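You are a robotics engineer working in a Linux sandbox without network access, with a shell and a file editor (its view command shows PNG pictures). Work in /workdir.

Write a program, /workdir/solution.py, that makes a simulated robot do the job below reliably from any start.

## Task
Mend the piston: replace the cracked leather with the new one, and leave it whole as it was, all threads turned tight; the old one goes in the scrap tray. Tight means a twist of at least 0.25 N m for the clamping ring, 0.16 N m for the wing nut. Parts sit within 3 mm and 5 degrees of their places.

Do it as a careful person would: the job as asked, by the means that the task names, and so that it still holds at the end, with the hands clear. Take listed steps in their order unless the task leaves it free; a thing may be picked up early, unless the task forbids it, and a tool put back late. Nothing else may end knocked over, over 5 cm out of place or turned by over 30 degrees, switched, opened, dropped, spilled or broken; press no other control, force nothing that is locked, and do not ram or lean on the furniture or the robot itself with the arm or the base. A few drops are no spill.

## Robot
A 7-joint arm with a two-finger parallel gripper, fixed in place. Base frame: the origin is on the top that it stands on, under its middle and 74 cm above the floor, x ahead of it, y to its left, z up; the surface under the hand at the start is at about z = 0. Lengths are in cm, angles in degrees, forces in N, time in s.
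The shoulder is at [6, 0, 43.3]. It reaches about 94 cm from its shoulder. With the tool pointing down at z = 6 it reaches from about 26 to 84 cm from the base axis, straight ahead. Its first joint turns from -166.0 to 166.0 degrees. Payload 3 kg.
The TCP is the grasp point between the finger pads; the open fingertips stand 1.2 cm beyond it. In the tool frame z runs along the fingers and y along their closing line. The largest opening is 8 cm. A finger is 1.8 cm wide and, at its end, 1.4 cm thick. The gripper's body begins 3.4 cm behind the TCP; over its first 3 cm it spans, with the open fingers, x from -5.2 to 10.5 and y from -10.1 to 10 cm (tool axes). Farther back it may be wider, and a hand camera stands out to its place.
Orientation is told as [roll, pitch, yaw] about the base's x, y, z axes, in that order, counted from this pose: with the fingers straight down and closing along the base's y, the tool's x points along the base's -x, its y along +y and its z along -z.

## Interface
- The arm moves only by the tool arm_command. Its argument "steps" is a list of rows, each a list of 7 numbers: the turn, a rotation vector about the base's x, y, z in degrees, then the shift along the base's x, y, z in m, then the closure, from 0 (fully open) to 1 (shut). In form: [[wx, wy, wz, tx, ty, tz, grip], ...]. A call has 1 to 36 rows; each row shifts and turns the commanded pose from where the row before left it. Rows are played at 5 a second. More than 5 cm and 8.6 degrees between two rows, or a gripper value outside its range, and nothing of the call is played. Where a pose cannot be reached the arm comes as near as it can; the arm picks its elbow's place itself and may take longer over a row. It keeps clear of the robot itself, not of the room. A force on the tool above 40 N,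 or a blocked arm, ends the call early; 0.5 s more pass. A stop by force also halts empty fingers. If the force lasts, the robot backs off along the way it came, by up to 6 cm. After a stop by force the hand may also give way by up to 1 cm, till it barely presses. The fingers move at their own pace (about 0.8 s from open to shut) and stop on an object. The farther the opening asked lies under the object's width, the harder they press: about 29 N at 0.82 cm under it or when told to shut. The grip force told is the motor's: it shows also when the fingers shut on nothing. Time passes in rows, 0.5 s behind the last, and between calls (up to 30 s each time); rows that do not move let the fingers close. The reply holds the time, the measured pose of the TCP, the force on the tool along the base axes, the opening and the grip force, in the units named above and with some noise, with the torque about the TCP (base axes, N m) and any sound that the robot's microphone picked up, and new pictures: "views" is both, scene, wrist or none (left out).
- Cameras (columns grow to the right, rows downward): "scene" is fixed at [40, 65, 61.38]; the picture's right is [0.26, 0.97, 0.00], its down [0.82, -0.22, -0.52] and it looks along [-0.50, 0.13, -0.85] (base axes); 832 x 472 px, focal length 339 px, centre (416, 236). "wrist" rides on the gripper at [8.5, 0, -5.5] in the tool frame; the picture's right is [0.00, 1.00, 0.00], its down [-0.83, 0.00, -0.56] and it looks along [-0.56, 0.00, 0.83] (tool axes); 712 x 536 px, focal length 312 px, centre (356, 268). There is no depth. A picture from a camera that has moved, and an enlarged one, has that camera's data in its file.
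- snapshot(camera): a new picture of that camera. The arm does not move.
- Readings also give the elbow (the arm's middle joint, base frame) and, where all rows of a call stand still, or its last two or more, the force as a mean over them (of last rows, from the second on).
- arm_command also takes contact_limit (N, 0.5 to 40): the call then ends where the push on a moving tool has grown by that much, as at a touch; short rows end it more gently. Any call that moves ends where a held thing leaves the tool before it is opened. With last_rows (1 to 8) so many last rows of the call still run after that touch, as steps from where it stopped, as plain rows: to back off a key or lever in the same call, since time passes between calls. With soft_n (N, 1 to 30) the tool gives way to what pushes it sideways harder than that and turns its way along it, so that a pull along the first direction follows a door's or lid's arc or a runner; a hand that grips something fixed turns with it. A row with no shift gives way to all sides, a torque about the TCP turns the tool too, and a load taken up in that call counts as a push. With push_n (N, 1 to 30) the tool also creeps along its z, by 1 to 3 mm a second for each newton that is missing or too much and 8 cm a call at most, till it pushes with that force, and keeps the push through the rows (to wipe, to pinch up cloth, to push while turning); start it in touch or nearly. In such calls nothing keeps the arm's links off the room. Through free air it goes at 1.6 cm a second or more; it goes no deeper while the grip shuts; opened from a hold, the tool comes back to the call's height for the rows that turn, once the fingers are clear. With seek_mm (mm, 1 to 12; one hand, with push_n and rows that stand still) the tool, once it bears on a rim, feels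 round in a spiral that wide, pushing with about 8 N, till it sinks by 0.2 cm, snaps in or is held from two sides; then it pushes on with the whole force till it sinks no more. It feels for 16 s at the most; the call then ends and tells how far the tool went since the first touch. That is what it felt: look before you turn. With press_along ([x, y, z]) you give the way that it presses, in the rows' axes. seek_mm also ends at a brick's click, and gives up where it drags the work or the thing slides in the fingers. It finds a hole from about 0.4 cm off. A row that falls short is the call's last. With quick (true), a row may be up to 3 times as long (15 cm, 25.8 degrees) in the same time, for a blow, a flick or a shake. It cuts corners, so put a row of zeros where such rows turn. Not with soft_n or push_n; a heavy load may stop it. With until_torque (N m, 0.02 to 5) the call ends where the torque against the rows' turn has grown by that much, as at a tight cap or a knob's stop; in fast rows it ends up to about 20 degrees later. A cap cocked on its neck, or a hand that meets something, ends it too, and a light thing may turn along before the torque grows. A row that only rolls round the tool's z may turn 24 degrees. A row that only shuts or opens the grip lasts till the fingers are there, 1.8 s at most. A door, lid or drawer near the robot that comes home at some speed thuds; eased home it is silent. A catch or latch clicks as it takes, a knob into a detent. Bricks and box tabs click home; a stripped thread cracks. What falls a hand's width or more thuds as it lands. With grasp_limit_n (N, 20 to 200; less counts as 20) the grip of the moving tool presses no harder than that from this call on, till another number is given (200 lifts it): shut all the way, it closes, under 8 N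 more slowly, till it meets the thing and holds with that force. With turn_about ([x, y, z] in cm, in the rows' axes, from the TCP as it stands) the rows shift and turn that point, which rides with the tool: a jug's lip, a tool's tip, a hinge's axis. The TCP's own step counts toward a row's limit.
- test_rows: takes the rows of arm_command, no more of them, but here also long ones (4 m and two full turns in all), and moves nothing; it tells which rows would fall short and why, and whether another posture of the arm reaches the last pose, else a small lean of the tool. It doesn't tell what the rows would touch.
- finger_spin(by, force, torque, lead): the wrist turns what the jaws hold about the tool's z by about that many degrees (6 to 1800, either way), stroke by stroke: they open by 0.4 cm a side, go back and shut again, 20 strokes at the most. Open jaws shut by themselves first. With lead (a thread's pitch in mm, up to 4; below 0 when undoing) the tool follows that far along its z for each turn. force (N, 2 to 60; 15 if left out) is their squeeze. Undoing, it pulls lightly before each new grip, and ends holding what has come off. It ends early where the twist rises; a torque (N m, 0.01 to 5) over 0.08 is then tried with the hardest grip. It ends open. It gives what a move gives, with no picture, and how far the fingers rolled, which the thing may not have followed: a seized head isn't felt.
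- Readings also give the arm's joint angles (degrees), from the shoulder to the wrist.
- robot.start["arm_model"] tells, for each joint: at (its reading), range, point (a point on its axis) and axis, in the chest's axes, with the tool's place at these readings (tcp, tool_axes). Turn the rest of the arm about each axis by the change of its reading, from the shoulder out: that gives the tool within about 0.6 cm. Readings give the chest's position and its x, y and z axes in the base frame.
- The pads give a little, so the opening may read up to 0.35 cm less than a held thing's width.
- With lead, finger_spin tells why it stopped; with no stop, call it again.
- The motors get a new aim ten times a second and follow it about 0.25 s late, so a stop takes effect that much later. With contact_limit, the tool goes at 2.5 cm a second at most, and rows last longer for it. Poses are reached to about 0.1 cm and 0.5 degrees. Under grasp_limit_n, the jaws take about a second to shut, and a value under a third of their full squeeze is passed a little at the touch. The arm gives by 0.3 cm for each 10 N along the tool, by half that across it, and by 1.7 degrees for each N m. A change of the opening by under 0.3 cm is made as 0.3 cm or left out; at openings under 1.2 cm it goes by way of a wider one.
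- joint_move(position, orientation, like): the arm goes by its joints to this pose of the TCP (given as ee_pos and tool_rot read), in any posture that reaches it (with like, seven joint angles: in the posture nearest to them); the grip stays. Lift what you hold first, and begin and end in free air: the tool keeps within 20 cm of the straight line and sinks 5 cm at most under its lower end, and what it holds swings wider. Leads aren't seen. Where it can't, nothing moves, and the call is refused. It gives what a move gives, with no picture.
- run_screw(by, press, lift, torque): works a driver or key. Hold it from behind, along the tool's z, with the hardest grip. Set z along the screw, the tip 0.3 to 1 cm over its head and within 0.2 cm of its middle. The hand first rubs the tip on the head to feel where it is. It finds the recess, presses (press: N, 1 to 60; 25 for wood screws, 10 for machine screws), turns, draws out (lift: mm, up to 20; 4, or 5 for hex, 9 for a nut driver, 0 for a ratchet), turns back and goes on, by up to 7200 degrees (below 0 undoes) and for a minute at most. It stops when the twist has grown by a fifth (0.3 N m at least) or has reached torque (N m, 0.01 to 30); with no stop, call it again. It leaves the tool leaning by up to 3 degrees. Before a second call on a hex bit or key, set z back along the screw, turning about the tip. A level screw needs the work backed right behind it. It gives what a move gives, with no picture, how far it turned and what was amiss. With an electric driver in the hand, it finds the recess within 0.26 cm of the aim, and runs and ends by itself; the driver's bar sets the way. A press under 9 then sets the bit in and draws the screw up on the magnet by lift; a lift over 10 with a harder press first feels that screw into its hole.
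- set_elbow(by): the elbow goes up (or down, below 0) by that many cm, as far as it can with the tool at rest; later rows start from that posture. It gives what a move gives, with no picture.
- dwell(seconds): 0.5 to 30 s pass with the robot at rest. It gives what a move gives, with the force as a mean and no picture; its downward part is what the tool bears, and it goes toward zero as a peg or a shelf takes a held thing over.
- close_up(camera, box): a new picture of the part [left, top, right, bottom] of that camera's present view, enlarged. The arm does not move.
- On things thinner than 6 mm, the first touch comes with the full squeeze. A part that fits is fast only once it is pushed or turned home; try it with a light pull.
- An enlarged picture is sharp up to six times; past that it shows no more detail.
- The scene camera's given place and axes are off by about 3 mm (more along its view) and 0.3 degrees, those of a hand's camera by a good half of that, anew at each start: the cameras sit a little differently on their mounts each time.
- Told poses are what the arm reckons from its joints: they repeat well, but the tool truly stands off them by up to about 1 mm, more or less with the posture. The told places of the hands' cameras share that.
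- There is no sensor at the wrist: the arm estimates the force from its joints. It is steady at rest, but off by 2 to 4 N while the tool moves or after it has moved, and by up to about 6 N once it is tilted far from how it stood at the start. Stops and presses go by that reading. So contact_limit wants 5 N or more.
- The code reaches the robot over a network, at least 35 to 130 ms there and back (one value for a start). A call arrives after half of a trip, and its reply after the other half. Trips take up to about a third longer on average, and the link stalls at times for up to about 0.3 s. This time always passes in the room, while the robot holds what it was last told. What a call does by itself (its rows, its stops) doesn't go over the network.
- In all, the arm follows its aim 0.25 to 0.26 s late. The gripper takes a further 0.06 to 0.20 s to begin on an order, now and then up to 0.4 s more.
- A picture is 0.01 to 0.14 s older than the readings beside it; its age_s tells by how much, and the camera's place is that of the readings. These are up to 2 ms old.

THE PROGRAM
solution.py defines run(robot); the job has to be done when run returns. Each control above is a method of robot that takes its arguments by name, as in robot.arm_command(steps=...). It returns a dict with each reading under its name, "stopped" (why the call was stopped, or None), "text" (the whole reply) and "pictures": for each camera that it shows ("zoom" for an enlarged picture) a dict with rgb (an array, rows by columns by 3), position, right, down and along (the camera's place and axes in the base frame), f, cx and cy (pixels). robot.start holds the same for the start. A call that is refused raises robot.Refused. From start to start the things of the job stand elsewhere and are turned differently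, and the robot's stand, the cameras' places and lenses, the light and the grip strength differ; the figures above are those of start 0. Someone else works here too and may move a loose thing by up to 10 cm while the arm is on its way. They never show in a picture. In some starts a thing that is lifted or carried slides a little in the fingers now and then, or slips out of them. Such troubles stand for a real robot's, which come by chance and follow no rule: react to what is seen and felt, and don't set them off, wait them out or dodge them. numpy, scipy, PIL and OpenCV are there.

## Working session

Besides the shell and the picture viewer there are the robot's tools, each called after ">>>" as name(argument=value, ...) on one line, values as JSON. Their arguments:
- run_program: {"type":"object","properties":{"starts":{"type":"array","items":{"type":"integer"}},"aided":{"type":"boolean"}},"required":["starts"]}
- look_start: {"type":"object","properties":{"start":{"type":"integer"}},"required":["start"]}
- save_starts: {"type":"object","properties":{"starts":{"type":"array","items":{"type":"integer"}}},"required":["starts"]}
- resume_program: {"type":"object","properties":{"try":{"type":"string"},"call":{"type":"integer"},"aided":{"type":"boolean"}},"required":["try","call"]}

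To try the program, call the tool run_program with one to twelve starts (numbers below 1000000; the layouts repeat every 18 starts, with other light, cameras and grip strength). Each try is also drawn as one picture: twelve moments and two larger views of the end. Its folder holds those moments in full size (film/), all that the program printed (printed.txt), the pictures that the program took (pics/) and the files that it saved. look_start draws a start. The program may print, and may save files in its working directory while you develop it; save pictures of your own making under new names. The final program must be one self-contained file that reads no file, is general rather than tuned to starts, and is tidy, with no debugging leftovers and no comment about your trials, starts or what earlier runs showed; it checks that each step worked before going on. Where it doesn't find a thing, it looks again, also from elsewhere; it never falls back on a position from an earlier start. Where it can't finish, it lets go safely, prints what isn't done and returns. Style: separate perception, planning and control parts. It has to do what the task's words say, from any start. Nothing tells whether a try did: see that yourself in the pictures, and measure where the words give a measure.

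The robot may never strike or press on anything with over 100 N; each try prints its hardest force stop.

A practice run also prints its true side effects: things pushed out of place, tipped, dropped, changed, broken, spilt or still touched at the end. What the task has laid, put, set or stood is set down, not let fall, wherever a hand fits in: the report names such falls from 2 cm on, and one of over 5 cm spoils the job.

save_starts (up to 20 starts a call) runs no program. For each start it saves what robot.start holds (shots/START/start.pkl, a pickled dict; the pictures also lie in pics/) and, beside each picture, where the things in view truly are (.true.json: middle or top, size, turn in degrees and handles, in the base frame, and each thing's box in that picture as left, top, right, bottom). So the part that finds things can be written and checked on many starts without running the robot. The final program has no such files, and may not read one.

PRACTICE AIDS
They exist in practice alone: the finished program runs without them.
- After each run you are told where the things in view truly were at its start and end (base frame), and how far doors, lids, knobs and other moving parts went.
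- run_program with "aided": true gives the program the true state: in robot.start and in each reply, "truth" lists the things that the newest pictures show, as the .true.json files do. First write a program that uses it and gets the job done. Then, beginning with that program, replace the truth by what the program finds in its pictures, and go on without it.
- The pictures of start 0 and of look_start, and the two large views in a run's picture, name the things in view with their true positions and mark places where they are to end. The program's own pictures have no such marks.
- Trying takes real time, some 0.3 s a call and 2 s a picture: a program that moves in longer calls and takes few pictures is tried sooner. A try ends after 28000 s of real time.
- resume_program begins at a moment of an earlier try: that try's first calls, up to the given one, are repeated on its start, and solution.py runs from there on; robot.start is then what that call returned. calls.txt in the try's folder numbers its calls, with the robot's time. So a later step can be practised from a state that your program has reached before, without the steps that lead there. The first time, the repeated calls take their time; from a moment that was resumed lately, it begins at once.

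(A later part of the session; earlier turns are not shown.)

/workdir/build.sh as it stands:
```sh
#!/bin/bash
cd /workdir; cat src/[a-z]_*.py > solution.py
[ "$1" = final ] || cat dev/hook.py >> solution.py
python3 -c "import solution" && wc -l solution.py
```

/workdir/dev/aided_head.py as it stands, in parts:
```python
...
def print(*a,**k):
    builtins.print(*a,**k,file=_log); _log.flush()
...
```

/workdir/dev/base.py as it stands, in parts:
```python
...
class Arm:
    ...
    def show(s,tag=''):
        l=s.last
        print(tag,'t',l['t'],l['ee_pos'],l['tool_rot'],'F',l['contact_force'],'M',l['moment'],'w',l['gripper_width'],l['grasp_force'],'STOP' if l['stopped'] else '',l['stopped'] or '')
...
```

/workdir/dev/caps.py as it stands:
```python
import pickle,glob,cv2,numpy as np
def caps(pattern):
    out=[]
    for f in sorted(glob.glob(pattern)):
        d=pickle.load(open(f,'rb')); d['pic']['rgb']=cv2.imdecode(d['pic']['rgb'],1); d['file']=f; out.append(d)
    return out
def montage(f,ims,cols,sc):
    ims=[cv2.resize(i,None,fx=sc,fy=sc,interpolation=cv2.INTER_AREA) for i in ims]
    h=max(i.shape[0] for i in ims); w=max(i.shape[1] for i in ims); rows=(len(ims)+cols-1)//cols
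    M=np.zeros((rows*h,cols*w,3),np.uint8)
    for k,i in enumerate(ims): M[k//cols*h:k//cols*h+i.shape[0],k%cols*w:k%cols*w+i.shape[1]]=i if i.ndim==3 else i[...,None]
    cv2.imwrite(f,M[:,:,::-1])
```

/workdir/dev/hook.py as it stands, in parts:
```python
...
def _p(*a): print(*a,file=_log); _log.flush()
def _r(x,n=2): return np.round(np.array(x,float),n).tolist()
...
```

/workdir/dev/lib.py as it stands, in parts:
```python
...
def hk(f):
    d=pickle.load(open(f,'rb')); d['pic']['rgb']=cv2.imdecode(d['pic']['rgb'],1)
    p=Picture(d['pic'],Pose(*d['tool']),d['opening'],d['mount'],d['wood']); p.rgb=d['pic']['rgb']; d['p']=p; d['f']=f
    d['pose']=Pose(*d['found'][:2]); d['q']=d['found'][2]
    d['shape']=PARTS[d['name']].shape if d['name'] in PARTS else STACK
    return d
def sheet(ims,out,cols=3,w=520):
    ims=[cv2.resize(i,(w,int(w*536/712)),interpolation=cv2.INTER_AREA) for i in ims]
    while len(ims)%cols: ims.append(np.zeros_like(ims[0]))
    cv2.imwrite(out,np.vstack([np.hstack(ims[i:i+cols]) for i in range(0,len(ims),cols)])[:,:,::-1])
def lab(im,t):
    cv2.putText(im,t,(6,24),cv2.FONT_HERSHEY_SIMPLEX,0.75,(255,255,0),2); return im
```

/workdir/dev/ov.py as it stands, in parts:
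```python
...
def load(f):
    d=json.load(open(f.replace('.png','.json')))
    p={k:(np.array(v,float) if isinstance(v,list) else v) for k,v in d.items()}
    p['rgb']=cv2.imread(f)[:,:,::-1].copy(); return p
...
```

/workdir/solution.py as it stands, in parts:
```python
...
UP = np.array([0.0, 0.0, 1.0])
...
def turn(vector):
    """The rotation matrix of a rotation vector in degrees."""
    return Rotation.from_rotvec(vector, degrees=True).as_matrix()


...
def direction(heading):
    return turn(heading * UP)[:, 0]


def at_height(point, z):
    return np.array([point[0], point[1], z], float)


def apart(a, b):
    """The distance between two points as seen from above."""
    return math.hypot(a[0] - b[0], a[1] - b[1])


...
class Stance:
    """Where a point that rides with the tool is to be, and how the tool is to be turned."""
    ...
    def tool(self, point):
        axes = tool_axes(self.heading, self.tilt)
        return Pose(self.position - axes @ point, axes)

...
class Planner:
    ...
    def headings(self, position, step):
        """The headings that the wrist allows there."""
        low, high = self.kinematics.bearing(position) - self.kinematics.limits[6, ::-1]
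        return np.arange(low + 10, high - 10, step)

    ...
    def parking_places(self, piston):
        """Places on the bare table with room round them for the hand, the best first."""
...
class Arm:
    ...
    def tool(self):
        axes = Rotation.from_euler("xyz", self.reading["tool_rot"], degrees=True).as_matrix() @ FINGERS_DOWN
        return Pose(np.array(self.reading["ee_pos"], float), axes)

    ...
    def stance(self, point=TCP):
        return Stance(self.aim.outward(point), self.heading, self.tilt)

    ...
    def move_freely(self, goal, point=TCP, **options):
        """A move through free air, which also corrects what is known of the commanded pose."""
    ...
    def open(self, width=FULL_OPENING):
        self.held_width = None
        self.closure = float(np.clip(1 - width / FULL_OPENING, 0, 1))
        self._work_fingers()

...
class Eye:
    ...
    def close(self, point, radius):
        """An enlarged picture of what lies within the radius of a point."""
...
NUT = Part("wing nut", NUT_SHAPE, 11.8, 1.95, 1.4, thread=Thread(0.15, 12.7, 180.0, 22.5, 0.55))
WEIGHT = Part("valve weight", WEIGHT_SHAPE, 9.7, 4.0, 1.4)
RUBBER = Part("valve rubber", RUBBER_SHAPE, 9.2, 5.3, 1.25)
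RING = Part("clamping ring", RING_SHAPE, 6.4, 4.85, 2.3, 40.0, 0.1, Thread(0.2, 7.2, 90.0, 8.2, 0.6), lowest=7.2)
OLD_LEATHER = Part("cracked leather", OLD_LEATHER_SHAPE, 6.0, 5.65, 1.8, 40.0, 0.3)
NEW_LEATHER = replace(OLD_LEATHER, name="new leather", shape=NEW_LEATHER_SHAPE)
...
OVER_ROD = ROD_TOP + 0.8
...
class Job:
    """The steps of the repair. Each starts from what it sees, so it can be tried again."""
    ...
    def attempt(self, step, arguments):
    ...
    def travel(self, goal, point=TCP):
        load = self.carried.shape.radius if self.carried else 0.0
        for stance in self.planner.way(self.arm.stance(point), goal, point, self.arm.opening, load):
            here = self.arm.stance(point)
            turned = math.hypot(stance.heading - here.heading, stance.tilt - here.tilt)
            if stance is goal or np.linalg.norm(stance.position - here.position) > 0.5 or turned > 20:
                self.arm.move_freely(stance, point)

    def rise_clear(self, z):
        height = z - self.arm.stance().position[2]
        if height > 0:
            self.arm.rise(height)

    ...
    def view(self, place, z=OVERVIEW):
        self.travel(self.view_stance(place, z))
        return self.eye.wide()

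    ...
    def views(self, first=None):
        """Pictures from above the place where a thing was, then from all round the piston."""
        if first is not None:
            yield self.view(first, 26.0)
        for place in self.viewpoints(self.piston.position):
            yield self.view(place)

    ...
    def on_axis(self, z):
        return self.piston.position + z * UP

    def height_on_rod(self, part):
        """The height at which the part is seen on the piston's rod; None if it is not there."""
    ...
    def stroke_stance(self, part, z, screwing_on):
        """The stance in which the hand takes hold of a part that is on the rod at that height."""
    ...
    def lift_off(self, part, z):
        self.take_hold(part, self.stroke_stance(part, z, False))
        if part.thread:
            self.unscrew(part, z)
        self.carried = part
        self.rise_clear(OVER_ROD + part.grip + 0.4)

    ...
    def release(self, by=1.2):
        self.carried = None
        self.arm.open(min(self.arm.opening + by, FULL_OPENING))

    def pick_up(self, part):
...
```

View /workdir/pics/show.png

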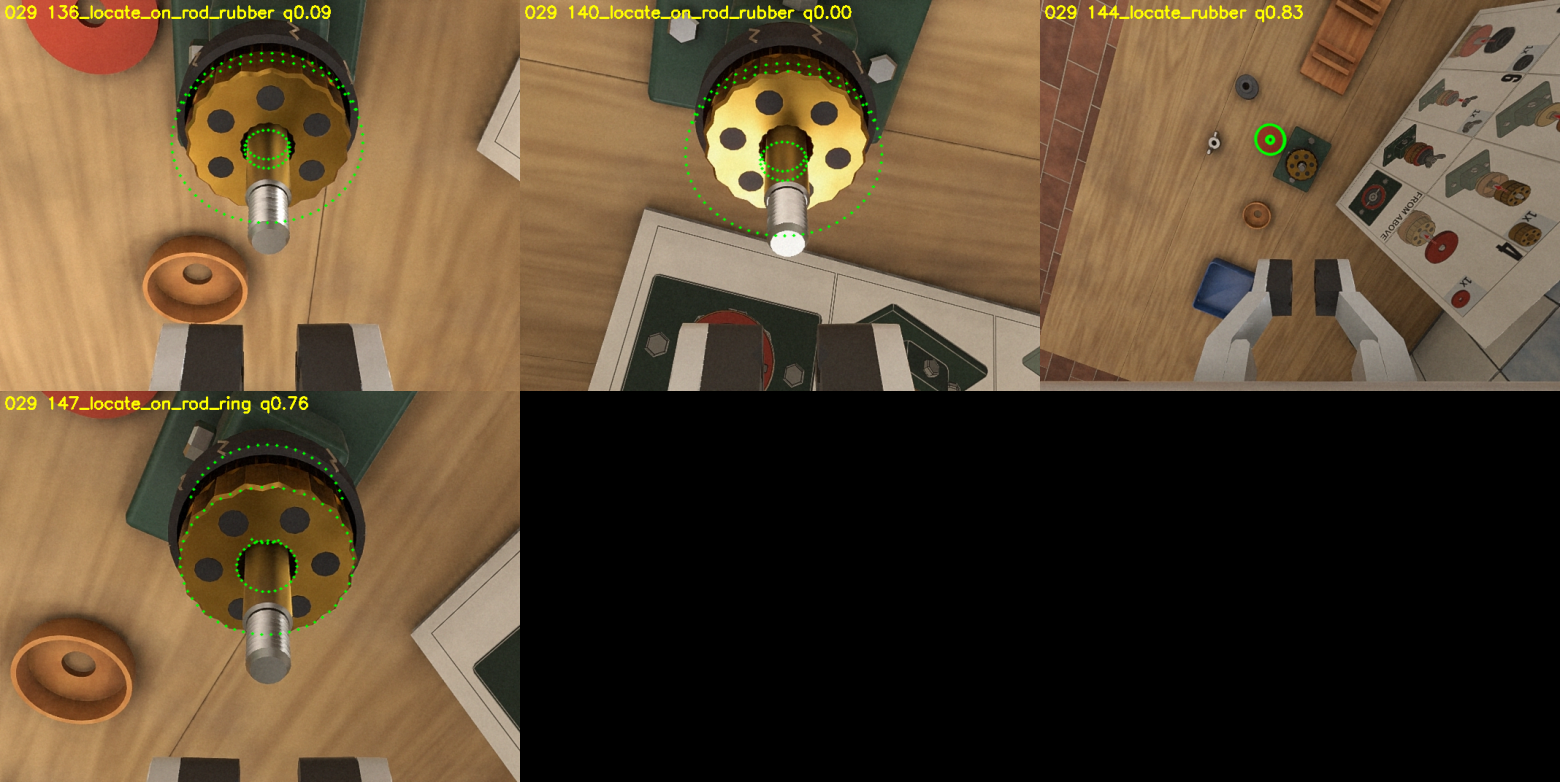

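```bash
cd /workdir && for f in runs/02[0-9]*/log.txt; do awk -v f=$(basename $(dirname $f)) '/^STEP/{s=$0} /SETBACK the part slipped/{print f, s, "|", prev, "|", $0} {prev=$1" "$2" "$5$6$7}' $f; done | sed 's/!!SETBACK the part slipped from the fingers//; s/STEP //' | cut -c1-170; ls -d runs/02[0-9]* | wc -l
```

```text
020_start1 fit wing nut | 566 tighten<screw_down<fit [57.47,11.05,13.29] |    [57.0, 13.0, 13.0] yaw 9.0 tilt 0
020_start1 fit wing nut | 580 screw_down<fit<_attempt [57.5,14.8,13.39] |    [57.0, 13.0, 13.0] yaw 1.0 tilt 0
020_start1 fit wing nut | 592 screw_down<fit<_attempt [57.47,14.92,13.48] |    [57.0, 13.0, 13.0] yaw 2.0 tilt 0
020_start3 take_off wing nut | 104 rise<rise_clear<lift_off [46.95,22.98,16.07] |    [47.0, 23.0, 13.9] yaw 0.0 tilt 0
020_start3 take_off wing nut | 142 unscrew<lift_off<take_off [47.69,21.18,14.07] |    [47.0, 23.0, 13.9] yaw 3.0 tilt 0
020_start3 take_off wing nut | 154 unscrew<lift_off<take_off [47.51,21.1,13.99] |    [47.0, 23.0, 13.9] yaw 3.0 tilt 0
023_start3 take_off valve weight | 106 rise<rise_clear<lift_off [46.91,23.02,15.45] |    [47.1, 22.9, 10.4] yaw -1.0 tilt 0
023_start4 take_off wing nut | 87 rise<rise_clear<lift_off [51.95,7.85,16.08] |    [52.0, 8.0, 13.9] yaw -3.0 tilt 0
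023_start4 take_off wing nut | 100 move_freely<travel<park [47.43,-8.59,19.39] |    [47.9, -6.6, 1.2] yaw 5.0 tilt 0
025_start14 fit valve rubber | 398 move_freely<travel<slide_on [56.29,12.07,19.28] |    [39.3, -5.7, 2.8] yaw 174.0 tilt 108
025_start14 fit valve weight | 438 rise<pick_up<fit [63.19,-3.5,5.0] |    [63.2, -3.4, 0.8] yaw 28.0 tilt 0
025_start14 fit valve weight | 461 move_freely<travel<slide_on [63.25,-3.28,13.28] |    [62.8, -3.9, 0.8] yaw 70.0 tilt 0
025_start16 fit valve rubber | 411 lower<slide_on<fit [51.99,18.01,11.86] |    [52.0, 18.0, 9.4] yaw 2.0 tilt 0
025_start23 take_off valve weight | 119 move_freely<travel<park [52.08,22.87,19.44] |    [52.0, 22.9, 10.4] yaw 3.0 tilt 0
025_start4 fit valve rubber | 415 lower<slide_on<fit [51.85,7.89,10.98] |    [52.0, 8.0, 9.4] yaw -4.0 tilt 0
025_start4 fit valve weight | 433 rise<pick_up<fit [45.92,-8.57,5.01] |    [46.0, -8.4, 0.8] yaw 32.0 tilt 0
026_start10 take_off valve rubber | 132 move_freely<travel<park [51.69,20.4,19.24] |    [54.3, 23.2, 2.5] yaw 68.0 tilt 51
026_start24 fit wing nut | 478 rise<pick_up<fit [48.92,35.27,3.67] |    [49.2, 35.4, 1.2] yaw 180.0 tilt 0
026_start27 take_off valve weight | 112 rise<rise_clear<lift_off [36.93,23.04,14.93] |    [37.0, 23.0, 10.4] yaw 0.0 tilt 0
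028_start45 take_off clamping ring | 232 rise<rise_clear<lift_off [37.05,23.09,13.38] |    [37.0, 23.0, 8.6] yaw 93.0 tilt 0
028_start46 take_off wing nut | 92 rise<rise_clear<lift_off [41.91,23.02,16.02] |    [42.0, 23.0, 13.9] yaw 0.0 tilt 0
028_start49 take_off valve rubber | 130 move_freely<travel<park [63.5,14.87,19.27] |    [80.0, 9.6, 3.0] yaw -173.0 tilt 112
029_start44 take_off valve rubber | 130 move_freely<travel<park [65.38,-2.53,5.37] |    [65.3, -2.2, 0.3] yaw 2.0 tilt 0
029_start56 take_off valve rubber | 135 move_freely<travel<park [34.48,9.61,8.77] |    [34.1, 9.3, 0.3] yaw 22.0 tilt 0
029_start59 take_off valve rubber | 132 move_freely<travel<park [51.1,15.59,19.15] |    [51.2, 15.6, 0.3] yaw -2.0 tilt 180
67
```

```bash
cd /workdir && python3 - <<'E'
import pickle
d=pickle.load(open('runs/029_start59/cap_144_locate_rubber.pkl','rb'))
for k,v in d['truth'].items(): print(k,v)
E
cat > dev/drop.py <<'E'

# ---- drop experiment
def _save(job,tag,picture):
    shot=dict(picture._src[0]); shot['rgb']=cv2.imencode('.png',shot['rgb'])[1]
    _pk.dump(dict(tag=tag,name=tag,pic=shot,tool=(picture.tool.position,picture.tool.axes),opening=picture._src[1],wood=picture._src[2],mount=picture.mount,truth=dict(_T),
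        found=(np.zeros(3),np.eye(3),0),piston=job.piston.position,yaw=job.piston.yaw),open(f"dat_{picture._call:03d}_{tag.replace(' ','-')}.pkl",'wb'))
def _run(robot):
    job=Job(robot); job.attempt(job.look_over,())
    _pk.dump(dict(survey=job.planner.survey.__dict__,things=job.planner.things,start={k:v for k,v in robot.start.items() if k!='pictures'},lean=job.lean_heading),open('state.pkl','wb'))
    rng=np.random.default_rng(int(abs(job.eye.mount[3])*1e6))
    def drop(part):
        place=job.planner.parking_places(job.piston.position)[0]
        way=at_height(place-job.piston.position,0); way/=np.linalg.norm(way); way=turn(rng.uniform(-50,50)*UP)@way
        st=job.arm.stance(part.point); d=rng.uniform(0.8,7.5)
        job.arm.move_freely(replace(st,position=job.on_axis(rng.uniform(15,18))+d*way),part.point)
        job.release(); job.robot.dwell(seconds=3); job.arm.open()
        p=job.view(job.piston.position)
        _p('DROP',part.name,round(d,1),_T.get(part.name)); print('DROP',part.name[-7:],round(d,1),_r(np.array(_T[part.name]['centre'])-job.piston.position,1),_T[part.name]['tilt'])
    job.robot=robot
    for part in (NUT,WEIGHT,RUBBER,RING,OLD_LEATHER):
        _S['part']=part.name
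        try:
            z=job.height_on_rod(part)
            if not z: print('not seen',part.name); break
            job.lift_off(part,z); drop(part)
        except Setback: break
    else:
        try:
            _S['part']=NEW_LEATHER.name; job.pick_up(NEW_LEATHER); job.travel(job.stroke_stance(NEW_LEATHER,OVER_ROD+0.4,True),NEW_LEATHER.point); drop(NEW_LEATHER)
        except Setback: pass
    job.arm.open(); job.rise_clear(18)
    for p in job.views(): _save(job,'wide',p)
    for part in (NUT,WEIGHT,RUBBER,RING,OLD_LEATHER,NEW_LEATHER):
        c=np.array(_T[part.name]['centre'])
        if c[2]<-3 or apart(c,job.kinematics.shoulder)>75: continue
        toward=math.degrees(math.atan2(*(job.piston.position-c)[1::-1])); hs=job.planner.headings(c,5)
        for dh in (-40,40):
            h=hs[np.abs((hs-toward-dh+180)%360-180).argmin()]
            try: job.travel(Stance(at_height(c,19.0)-1*direction(h),h,15.0))
            except Setback: continue
            _save(job,part.name,job.eye.close(c,5.5))
E
cat src/[a-z]_*.py dev/hook.py dev/drop.py > solution.py && python3 -c "import solution"
```

```text
new leather {'name': 'new leather', 'centre': [66.3, 19.7, 0.9], 'size': [5.8, 5.7, 1.7], 'yaw': -71.0, 'tilt': 0, 'foot_top_z': [0.0, 1.7]}
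valve rubber {'name': 'valve rubber', 'centre': [51.2, 15.6, 0.3], 'size': [5.6, 5.3, 0.5], 'yaw': -2.0, 'tilt': 180, 'foot_top_z': [0.0, 0.5]}
valve weight {'name': 'valve weight', 'centre': [44.5, 7.9, 0.8], 'size': [4.2, 4.0, 1.5], 'yaw': 0.0, 'tilt': 0, 'foot_top_z': [0.0, 1.5]}
clamping ring {'name': 'clamping ring', 'centre': [52.0, 23.0, 7.8], 'size': [5.0, 5.0, 2.8], 'yaw': 0.0, 'tilt': 0, 'foot_top_z': [6.4, 9.2]}
wing nut {'name': 'wing nut', 'centre': [56.5, 6.3, 1.2], 'size': [5.0, 2.0, 2.4], 'yaw': -180.0, 'tilt': 0, 'foot_top_z': [0.0, 2.4]}
cracked leather {'name': 'cracked leather', 'centre': [52.0, 23.0, 6.9], 'size': [5.8, 5.7, 1.7], 'yaw': 0.0, 'tilt': 0, 'foot_top_z': [6.0, 7.7]}
pist scrap {'name': 'pist scrap', 'top': [86.0, 20.5, 0.4], 'size': [12.4, 10.4], 'yaw': 1.0}
parts rest {'name': 'parts rest', 'centre': [25.0, 20.0, 1.1], 'size': [26.0, 9.0, 2.2], 'yaw': 0.0, 'tilt': 0, 'foot_top_z': [0.0, 2.2]}
leaflet {'name': 'leaflet', 'centre': [37.6, 45.7, 13.3], 'size': [42.0, 19.3, 26.5], 'yaw': -8.0, 'tilt': 0, 'foot_top_z': [0.0, 26.5]}
pump barrel {'name': 'pump barrel', 'centre': [82.0, 56.0, 11.0], 'size': [10.0, 10.0, 22.0], 'yaw': 0.0, 'tilt': 0, 'foot_top_z': [0.0, 22.0]}
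scrap tray {'name': 'scrap tray', 'centre': [86.0, 20.5, 1.3], 'size': [13.0, 11.0, 2.5], 'yaw': 1.0, 'tilt': 0, 'foot_top_z': [0.0, 2.5]}
```

>>> run_program(starts=[0,1,2,3,4,5,6,7,8,9,10,11], aided=true)

```text
start 0: the program ran to its end; ended at 532 s after 307 calls; force stops 0; side effects: pist worn was dropped, not set down; picture: runs/030_start0/film.png
truly, at the start (base frame, cm): new leather middle [28.3, 59.8, 0.9], turned -61.0 degrees; valve rubber middle [20.5, 46.0, 9.4], turned 45.0 degrees; valve weight middle [20.5, 46.0, 10.4], turned 45.0 degrees; clamping ring middle [20.5, 46.0, 7.8], turned 45.0 degrees; wing nut middle [20.5, 46.0, 13.0], turned 45.0 degrees; cracked leather middle [20.5, 46.0, 6.9], turned 45.0 degrees; pist scrap top [41.9, 75.2, 0.4], turned 83.0 degrees; leaflet middle [-11.2, 55.1, 13.3], turned 36.0 degrees
truly, at the end (base frame, cm): new leather middle [28.6, 45.5, 2.8], turned -175.0 degrees; valve rubber middle [45.8, 37.6, 0.3], turned 31.0 degrees; valve weight middle [23.5, 37.3, 0.8], turned -27.0 degrees; clamping ring middle [22.6, 34.5, 2.2], turned -10.0 degrees; wing nut middle [25.1, 43.1, 1.2], turned 29.0 degrees; cracked leather middle [18.2, 38.3, 1.5], turned 119.0 degrees; pist scrap top [41.9, 75.2, 0.4], turned 83.0 degrees; scrap tray middle [41.9, 75.2, 1.3], turned 83.0 degrees; parts rest middle [3.5, 24.7, 1.1], turned 45.0 degrees; leaflet middle [-11.2, 55.1, 13.3], turned 36.0 degrees
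DROP ing nut 5.5 [3.3, -4.4, 1.2] 0
DROP  weight 1.2 [3.1, -8.5, 0.8] 0
DROP  rubber 3.3 [5.4, -3.2, 2.1] 136
DROP ng ring 4.8 [2.3, -11.4, 2.2] 157
DROP leather 5.8 [-2.1, -7.6, 1.5] 15
DROP leather 4.4 [8.3, -0.4, 2.8] 90

start 1: the program ran to its end; ended at 544 s after 315 calls; force stops 0; side effects: pist worn was dropped, not set down; picture: runs/030_start1/film.png
truly, at the start (base frame, cm): new leather middle [70.6, 5.1, 0.9], turned -84.0 degrees; valve rubber middle [57.0, 13.0, 9.4], turned 0.0 degrees; valve weight middle [57.0, 13.0, 10.4], turned 0.0 degrees; clamping ring middle [57.0, 13.0, 7.8], turned 0.0 degrees; wing nut middle [57.0, 13.0, 13.0], turned 0.0 degrees; cracked leather middle [57.0, 13.0, 6.9], turned 0.0 degrees; pist scrap top [82.3, 13.6, 0.4], turned 104.0 degrees; leaflet middle [23.5, 42.8, 13.3], turned 0.0 degrees
truly, at the end (base frame, cm): new leather middle [51.5, 4.6, 0.9], turned 154.0 degrees; valve rubber middle [57.1, -22.9, 2.7], turned 77.0 degrees; valve weight middle [52.5, 10.2, 1.8], turned 0.0 degrees; clamping ring middle [60.5, 6.4, 1.4], turned 94.0 degrees; wing nut middle [54.4, -5.3, 1.2], turned 20.0 degrees; cracked leather middle [60.2, 6.4, 3.7], turned 1.0 degrees; pist scrap top [82.3, 13.6, 0.4], turned 104.0 degrees; parts rest middle [30.0, 10.0, 1.1], turned 0.0 degrees; scrap tray middle [82.3, 13.6, 1.3], turned 104.0 degrees
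DROP ing nut 2.7 [-2.6, -18.3, 1.2] 0
DROP  weight 5.3 [-4.5, -2.8, 1.8] 0
DROP  rubber 2.3 [0.1, -35.9, 2.7] 90
DROP ng ring 7.2 [3.5, -6.6, 1.4] 0
DROP leather 7.4 [3.3, -6.6, 3.7] 0
DROP leather 0.9 [-5.5, -8.4, 0.9] 0

start 2: the program ran to its end; ended at 525 s after 303 calls; force stops 0; side effects: pist worn was dropped, not set down; picture: runs/030_start2/film.png
truly, at the start (base frame, cm): new leather middle [59.8, 31.0, 0.9], turned 36.0 degrees; valve rubber middle [42.0, 23.0, 9.4], turned 0.0 degrees; valve weight middle [42.0, 23.0, 10.4], turned 0.0 degrees; clamping ring middle [42.0, 23.0, 7.8], turned 0.0 degrees; wing nut middle [42.0, 23.0, 13.0], turned 0.0 degrees; cracked leather middle [42.0, 23.0, 6.9], turned 0.0 degrees; pist scrap top [69.3, 10.7, 0.4], turned 98.0 degrees; scrap tray middle [69.3, 10.7, 1.3], turned 98.0 degrees
truly, at the end (base frame, cm): new leather middle [40.8, 13.3, 2.1], turned 30.0 degrees; valve rubber middle [49.4, 7.7, 0.7], turned 125.0 degrees; valve weight middle [51.7, 0.5, 0.8], turned -28.0 degrees; clamping ring middle [44.0, 17.5, 2.0], turned 39.0 degrees; wing nut middle [49.3, 11.1, 1.1], turned -156.0 degrees; cracked leather middle [48.1, 29.6, 1.2], turned -162.0 degrees; pist scrap top [69.3, 10.7, 0.4], turned 98.0 degrees; parts rest middle [15.0, 20.0, 1.1], turned 0.0 degrees; scrap tray middle [69.3, 10.7, 1.3], turned 98.0 degrees; leaflet middle [18.9, 48.3, 13.3], turned 10.0 degrees
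DROP ing nut 3.0 [6.7, -8.4, 1.2] 0
DROP  weight 5.1 [9.6, -22.6, 0.8] 0
DROP  rubber 5.5 [7.3, -15.4, 0.7] 10
DROP ng ring 1.0 [1.9, -5.6, 2.0] 164
DROP leather 3.3 [6.0, 6.5, 1.2] 9
DROP leather 6.0 [-1.3, -9.8, 2.1] 33

start 3: the program ran to its end; ended at 524 s after 314 calls; force stops 0; side effects: pist worn was dropped, not set down; picture: runs/030_start3/film.png
truly, at the start (base frame, cm): new leather middle [55.6, 25.4, 0.9], turned -133.0 degrees; valve rubber middle [47.0, 23.0, 9.4], turned 0.0 degrees; valve weight middle [47.0, 23.0, 10.4], turned 0.0 degrees; clamping ring middle [47.0, 23.0, 7.8], turned 0.0 degrees; wing nut middle [47.0, 23.0, 13.0], turned 0.0 degrees; cracked leather middle [47.0, 23.0, 6.9], turned 0.0 degrees; pist scrap top [85.3, 24.5, 0.4], turned -14.0 degrees; leaflet middle [27.6, 48.3, 13.3], turned -4.0 degrees; parts rest middle [20.0, 20.0, 1.1], turned 0.0 degrees
truly, at the end (base frame, cm): new leather middle [49.5, 6.2, 0.9], turned -67.0 degrees; valve rubber middle [29.6, 10.4, 2.7], turned -5.0 degrees; valve weight middle [64.7, -3.7, 0.8], turned -67.0 degrees; clamping ring middle [60.2, 12.9, 2.4], turned 57.0 degrees; wing nut middle [49.3, 10.0, 0.9], turned -4.0 degrees; cracked leather middle [58.5, 7.5, 0.9], turned 9.0 degrees; pist scrap top [85.3, 24.5, 0.4], turned -14.0 degrees; parts rest middle [20.0, 20.0, 1.1], turned 0.0 degrees; scrap tray middle [85.3, 24.5, 1.3], turned -14.0 degrees
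DROP ing nut 4.8 [2.4, -13.0, 0.9] 122
DROP  weight 2.3 [17.8, -26.7, 0.8] 180
DROP  rubber 2.7 [-17.3, -12.6, 2.7] 90
DROP ng ring 1.7 [14.2, -8.8, 2.5] 88
DROP leather 6.9 [11.1, -14.7, 0.9] 0
DROP leather 2.6 [2.6, -16.8, 0.9] 0

start 4: the program ran to its end; ended at 547 s after 317 calls; force stops 0; side effects: pist leather on the floor; pist worn was dropped, not set down; picture: runs/030_start4/film.png
truly, at the start (base frame, cm): new leather middle [60.6, 22.4, 0.9], turned 67.0 degrees; valve rubber middle [52.0, 8.0, 9.4], turned 0.0 degrees; valve weight middle [52.0, 8.0, 10.4], turned 0.0 degrees; clamping ring middle [52.0, 8.0, 7.8], turned 0.0 degrees; wing nut middle [52.0, 8.0, 13.0], turned 0.0 degrees; cracked leather middle [52.0, 8.0, 6.9], turned 0.0 degrees; pist scrap top [78.5, 9.1, 0.4], turned 95.0 degrees; parts rest middle [25.0, 5.0, 1.1], turned 0.0 degrees
truly, at the end (base frame, cm): valve rubber middle [53.7, 0.5, 1.4], turned 14.0 degrees; valve weight middle [52.3, 2.7, 1.4], turned 12.0 degrees; clamping ring middle [64.1, -21.0, 1.4], turned -146.0 degrees; wing nut middle [50.0, -15.5, 0.9], turned -160.0 degrees; cracked leather middle [45.7, 0.9, 0.9], turned -129.0 degrees; pist scrap top [78.5, 9.1, 0.4], turned 95.0 degrees; parts rest middle [25.0, 5.0, 1.1], turned 0.0 degrees; scrap tray middle [78.5, 9.1, 1.3], turned 95.0 degrees; leaflet middle [14.8, 30.9, 13.3], turned -4.0 degrees
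DROP ing nut 1.4 [-1.9, -23.4, 1.0] 122
DROP  weight 4.6 [0.4, -5.2, 1.5] 19
DROP  rubber 4.0 [1.8, -7.4, 1.5] 153
DROP ng ring 1.1 [12.2, -28.9, 1.5] 180
DROP leather 4.7 [-5.7, -6.7, 1.5] 169
DROP leather 1.7 [-146.4, -239.1, -71.0] 90

start 5: the program ran to its end; ended at 543 s after 313 calls; force stops 0; side effects: pist worn was dropped, not set down; picture: runs/030_start5/film.png
truly, at the start (base frame, cm): new leather middle [66.3, 19.7, 0.9], turned -71.0 degrees; valve rubber middle [52.0, 23.0, 9.4], turned 0.0 degrees; valve weight middle [52.0, 23.0, 10.4], turned 0.0 degrees; clamping ring middle [52.0, 23.0, 7.8], turned 0.0 degrees; wing nut middle [52.0, 23.0, 13.0], turned 0.0 degrees; cracked leather middle [52.0, 23.0, 6.9], turned 0.0 degrees; pist scrap top [86.0, 20.5, 0.4], turned 1.0 degrees; leaflet middle [37.6, 45.7, 13.3], turned -8.0 degrees; parts rest middle [25.0, 20.0, 1.1], turned 0.0 degrees
truly, at the end (base frame, cm): new leather middle [59.6, 4.7, 1.7], turned 173.0 degrees; valve rubber middle [30.7, 15.7, 1.8], turned 157.0 degrees; valve weight middle [24.0, 6.4, 0.8], turned -57.0 degrees; clamping ring middle [43.3, 16.0, 1.4], turned -180.0 degrees; wing nut middle [55.1, 17.1, 1.2], turned 1.0 degrees; cracked leather middle [62.3, 9.2, 0.9], turned -167.0 degrees; pist scrap top [86.0, 20.5, 0.4], turned 1.0 degrees; scrap tray middle [86.0, 20.5, 1.3], turned 1.0 degrees; parts rest middle [25.0, 20.0, 1.1], turned 0.0 degrees
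DROP ing nut 6.8 [3.4, -5.9, 1.2] 0
DROP  weight 2.7 [-28.1, -16.6, 0.8] 0
DROP  rubber 1.5 [-21.4, -7.3, 1.8] 35
DROP ng ring 5.0 [-8.8, -7.0, 1.4] 180
DROP leather 2.9 [9.8, -14.3, 0.9] 0
DROP leather 5.5 [7.5, -18.3, 1.7] 21
setback 288 the arm was held up: the pose is out of reach
setback 289 the arm was held up: the pose is out of reach

start 6: the program ran to its end; ended at 586 s after 329 calls; force stops 0; side effects: pist barrel is still touched; pist worn was dropped, not set down; picture: runs/030_start6/film.png
truly, at the start (base frame, cm): new leather middle [57.4, 8.9, 0.9], turned 98.0 degrees; valve rubber middle [37.0, 23.0, 9.4], turned 0.0 degrees; valve weight middle [37.0, 23.0, 10.4], turned 0.0 degrees; clamping ring middle [37.0, 23.0, 7.8], turned 0.0 degrees; wing nut middle [37.0, 23.0, 13.0], turned 0.0 degrees; cracked leather middle [37.0, 23.0, 6.9], turned 0.0 degrees; pist scrap top [60.8, 24.2, 0.4], turned -33.0 degrees
truly, at the end (base frame, cm): new leather middle [58.0, 51.0, 0.9], turned 120.0 degrees; valve rubber middle [45.6, 24.2, 0.3], turned 173.0 degrees; valve weight middle [44.9, 29.5, 0.8], turned -1.0 degrees; clamping ring middle [49.6, 21.5, 1.7], turned 85.0 degrees; wing nut middle [41.3, 40.5, 1.2], turned 172.0 degrees; cracked leather middle [53.1, 31.3, 0.9], turned 165.0 degrees; pist scrap top [60.8, 24.2, 0.4], turned -33.0 degrees; pump barrel middle [67.0, 56.0, 11.0], turned 0.0 degrees; scrap tray middle [60.8, 24.2, 1.3], turned -33.0 degrees
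DROP ing nut 4.2 [4.2, 17.5, 1.2] 0
DROP  weight 2.2 [7.8, 6.5, 0.8] 0
DROP  rubber 3.1 [7.6, 1.0, 0.8] 168
DROP ng ring 3.7 [12.5, -1.5, 1.7] 173
DROP leather 2.0 [15.8, 8.4, 0.9] 0
DROP leather 2.2 [20.9, 28.0, 0.9] 180

start 7: the program ran to its end; ended at 562 s after 318 calls; force stops 0; side effects: pist worn was dropped, not set down; picture: runs/030_start7/film.png
truly, at the start (base frame, cm): new leather middle [61.9, 1.2, 0.9], turned -107.0 degrees; valve rubber middle [52.0, 13.0, 9.4], turned 0.0 degrees; valve weight middle [52.0, 13.0, 10.4], turned 0.0 degrees; clamping ring middle [52.0, 13.0, 7.8], turned 0.0 degrees; wing nut middle [52.0, 13.0, 13.0], turned 0.0 degrees; cracked leather middle [52.0, 13.0, 6.9], turned 0.0 degrees; pist scrap top [81.5, 22.2, 0.4], turned -18.0 degrees
truly, at the end (base frame, cm): new leather middle [42.3, 8.0, 0.9], turned -41.0 degrees; valve rubber middle [51.0, 3.3, 0.8], turned -31.0 degrees; valve weight middle [54.5, 6.1, 0.8], turned -9.0 degrees; clamping ring middle [44.5, -11.4, 1.4], turned -133.0 degrees; wing nut middle [54.5, 0.3, 0.9], turned -4.0 degrees; cracked leather middle [56.6, 5.0, 1.6], turned 48.0 degrees; pist scrap top [81.5, 22.2, 0.4], turned -18.0 degrees; parts rest middle [25.0, 10.0, 1.1], turned 0.0 degrees; leaflet middle [32.9, 34.0, 13.3], turned -5.0 degrees
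DROP ing nut 5.2 [2.4, -12.5, 0.9] 122
DROP  weight 1.5 [2.5, -6.8, 0.8] 0
DROP  rubber 3.7 [-1.0, -9.6, 0.8] 168
DROP ng ring 2.8 [-7.5, -24.3, 1.4] 180
DROP leather 5.0 [4.5, -8.4, 1.6] 164
DROP leather 6.4 [-9.7, -4.9, 0.9] 0

start 8: the program ran to its end; ended at 557 s after 311 calls; force stops 0; side effects: pist worn was dropped, not set down; picture: runs/030_start8/film.png
truly, at the start (base frame, cm): new leather middle [62.9, 10.2, 0.9], turned 63.0 degrees; valve rubber middle [52.0, 8.0, 9.4], turned 0.0 degrees; valve weight middle [52.0, 8.0, 10.4], turned 0.0 degrees; clamping ring middle [52.0, 8.0, 7.8], turned 0.0 degrees; wing nut middle [52.0, 8.0, 13.0], turned 0.0 degrees; cracked leather middle [52.0, 8.0, 6.9], turned 0.0 degrees; pist scrap top [84.8, 13.7, 0.4], turned -48.0 degrees; parts rest middle [25.0, 5.0, 1.1], turned 0.0 degrees; leaflet middle [19.1, 28.7, 13.3], turned -6.0 degrees
truly, at the end (base frame, cm): new leather middle [62.0, 2.4, 0.9], turned -29.0 degrees; valve rubber middle [56.3, -6.1, 0.3], turned -90.0 degrees; valve weight middle [55.9, -17.0, 0.8], turned -56.0 degrees; clamping ring middle [56.6, 1.2, 1.4], turned 74.0 degrees; wing nut middle [57.8, -12.4, 1.0], turned -89.0 degrees; cracked leather middle [46.4, -7.2, 0.9], turned -24.0 degrees; pist scrap top [84.8, 13.7, 0.4], turned -48.0 degrees; scrap tray middle [84.8, 13.7, 1.3], turned -48.0 degrees; parts rest middle [25.0, 5.0, 1.1], turned 0.0 degrees; pump barrel middle [82.0, 41.0, 11.0], turned 0.0 degrees
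DROP ing nut 2.9 [5.9, -20.5, 1.1] 90
DROP  weight 2.8 [3.9, -24.9, 0.8] 180
DROP  rubber 7.3 [4.4, -12.1, 0.3] 180
DROP ng ring 7.4 [4.6, -6.7, 1.4] 0
DROP leather 5.9 [-5.6, -15.1, 0.9] 180
DROP leather 4.3 [10.0, -5.5, 0.9] 0
setback 311 the arm was held up: the pose is out of reach

start 9: the program ran to its end; ended at 568 s after 324 calls; force stops 0; side effects: pist ring on the floor; pist worn was dropped, not set down; picture: runs/030_start9/film.png
truly, at the start (base frame, cm): new leather middle [44.7, 41.0, 0.9], turned -83.0 degrees; valve rubber middle [37.0, 23.0, 9.4], turned 0.0 degrees; valve weight middle [37.0, 23.0, 10.4], turned 0.0 degrees; clamping ring middle [37.0, 23.0, 7.8], turned 0.0 degrees; wing nut middle [37.0, 23.0, 13.0], turned 0.0 degrees; cracked leather middle [37.0, 23.0, 6.9], turned 0.0 degrees; pist scrap top [53.7, 22.0, 0.4], turned -156.0 degrees; scrap tray middle [53.7, 22.0, 1.3], turned -156.0 degrees
truly, at the end (base frame, cm): 
DROP ing nut 6.4 [-0.3, -6.4, 1.3] 0
DROP  weight 6.5 [6.7, -13.4, 0.9] 180
DROP  rubber 4.8 [5.2, -4.1, 1.2] 162
DROP ng ring 2.4 [140.0, -41.4, -71.4] 90
DROP leather 1.3 [0.9, -0.9, 18.6] 0
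DROP leather 4.0 [7.7, 18.1, 1.0] 0

start 10: the program ran to its end; ended at 225 s after 141 calls; force stops 0; side effects: none; picture: runs/030_start10/film.png
truly, at the start (base frame, cm): new leather middle [53.4, 29.1, 0.9], turned -144.0 degrees; valve rubber middle [42.0, 23.0, 9.4], turned 0.0 degrees; valve weight middle [42.0, 23.0, 10.4], turned 0.0 degrees; clamping ring middle [42.0, 23.0, 7.8], turned 0.0 degrees; wing nut middle [42.0, 23.0, 13.0], turned 0.0 degrees; cracked leather middle [42.0, 23.0, 6.9], turned 0.0 degrees; pist scrap top [69.4, 26.8, 0.4], turned 126.0 degrees; scrap tray middle [69.4, 26.8, 1.3], turned 126.0 degrees; leaflet middle [23.1, 48.4, 13.3], turned 10.0 degrees
truly, at the end (base frame, cm): new leather middle [53.4, 29.1, 0.9], turned -144.0 degrees; valve rubber middle [42.0, 23.0, 9.4], turned 0.0 degrees; valve weight middle [42.0, 23.0, 10.4], turned 0.0 degrees; clamping ring middle [42.0, 23.0, 7.8], turned 0.0 degrees; wing nut middle [44.1, 16.9, 1.0], turned 109.0 degrees; cracked leather middle [42.0, 23.0, 6.9], turned 0.0 degrees; pist scrap top [69.4, 26.8, 0.4], turned 126.0 degrees; scrap tray middle [69.4, 26.8, 1.3], turned 126.0 degrees; pump barrel middle [72.0, 56.0, 11.0], turned 0.0 degrees; leaflet middle [23.1, 48.4, 13.3], turned 10.0 degrees; parts rest middle [15.0, 20.0, 1.1], turned 0.0 degrees
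setback 93 the part slipped from the fingers
setback 141 the arm was held up: the pose is out of reach

start 11: the program ran to its end; ended at 535 s after 318 calls; force stops 0; side effects: pist worn was dropped, not set down; picture: runs/030_start11/film.png
truly, at the start (base frame, cm): new leather middle [69.0, 15.1, 0.9], turned -44.0 degrees; valve rubber middle [47.0, 18.0, 9.4], turned 0.0 degrees; valve weight middle [47.0, 18.0, 10.4], turned 0.0 degrees; clamping ring middle [47.0, 18.0, 7.8], turned 0.0 degrees; wing nut middle [47.0, 18.0, 13.0], turned 0.0 degrees; cracked leather middle [47.0, 18.0, 6.9], turned 0.0 degrees; pist scrap top [75.0, 29.9, 0.4], turned 36.0 degrees
truly, at the end (base frame, cm): new leather middle [74.8, 12.0, 0.9], turned -168.0 degrees; valve rubber middle [52.4, 11.5, 2.3], turned 130.0 degrees; valve weight middle [51.9, 9.9, 0.8], turned 66.0 degrees; clamping ring middle [53.1, 15.4, 2.3], turned 122.0 degrees; wing nut middle [49.9, 8.4, 0.9], turned -50.0 degrees; cracked leather middle [42.7, 0.4, 0.9], turned 37.0 degrees; pist scrap top [75.0, 29.9, 0.4], turned 36.0 degrees; scrap tray middle [75.0, 29.9, 1.3], turned 36.0 degrees; pump barrel middle [77.0, 51.0, 11.0], turned 0.0 degrees
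DROP ing nut 6.4 [0.2, -6.4, 1.2] 0
DROP  weight 3.3 [4.9, -7.8, 0.8] 180
DROP  rubber 3.2 [3.2, -5.8, 1.7] 172
DROP ng ring 2.3 [6.1, -2.5, 2.3] 25
DROP leather 1.0 [-4.3, -17.5, 0.9] 180
DROP leather 3.7 [27.8, -5.9, 0.9] 180
setback 318 the arm was held up: the pose is out of reach
```

```bash
cd /workdir && ./build.sh && cat > dev/t9.py <<'E'
from lib import *
fs=[f for f in sorted(glob.glob('../runs/030*/dat_*')) if 'wide' not in f]
ims=[]
for f in fs[::2]:
    d=hk(f); t=d['truth'][d['name']]
    if t['tilt']==0 and t['foot_top_z'][0]<0.1: continue
    ims.append(lab(d['p'].rgb.copy(),f"{f.split('/')[2][9:]} {d['name']} t{t['tilt']} z{t['centre'][2]}"))
print(len(ims)); sheet(ims[:36],'../pics/show.png',6,300)
E
cd dev && python3 t9.py
```

```text
1496 solution.py
49
```

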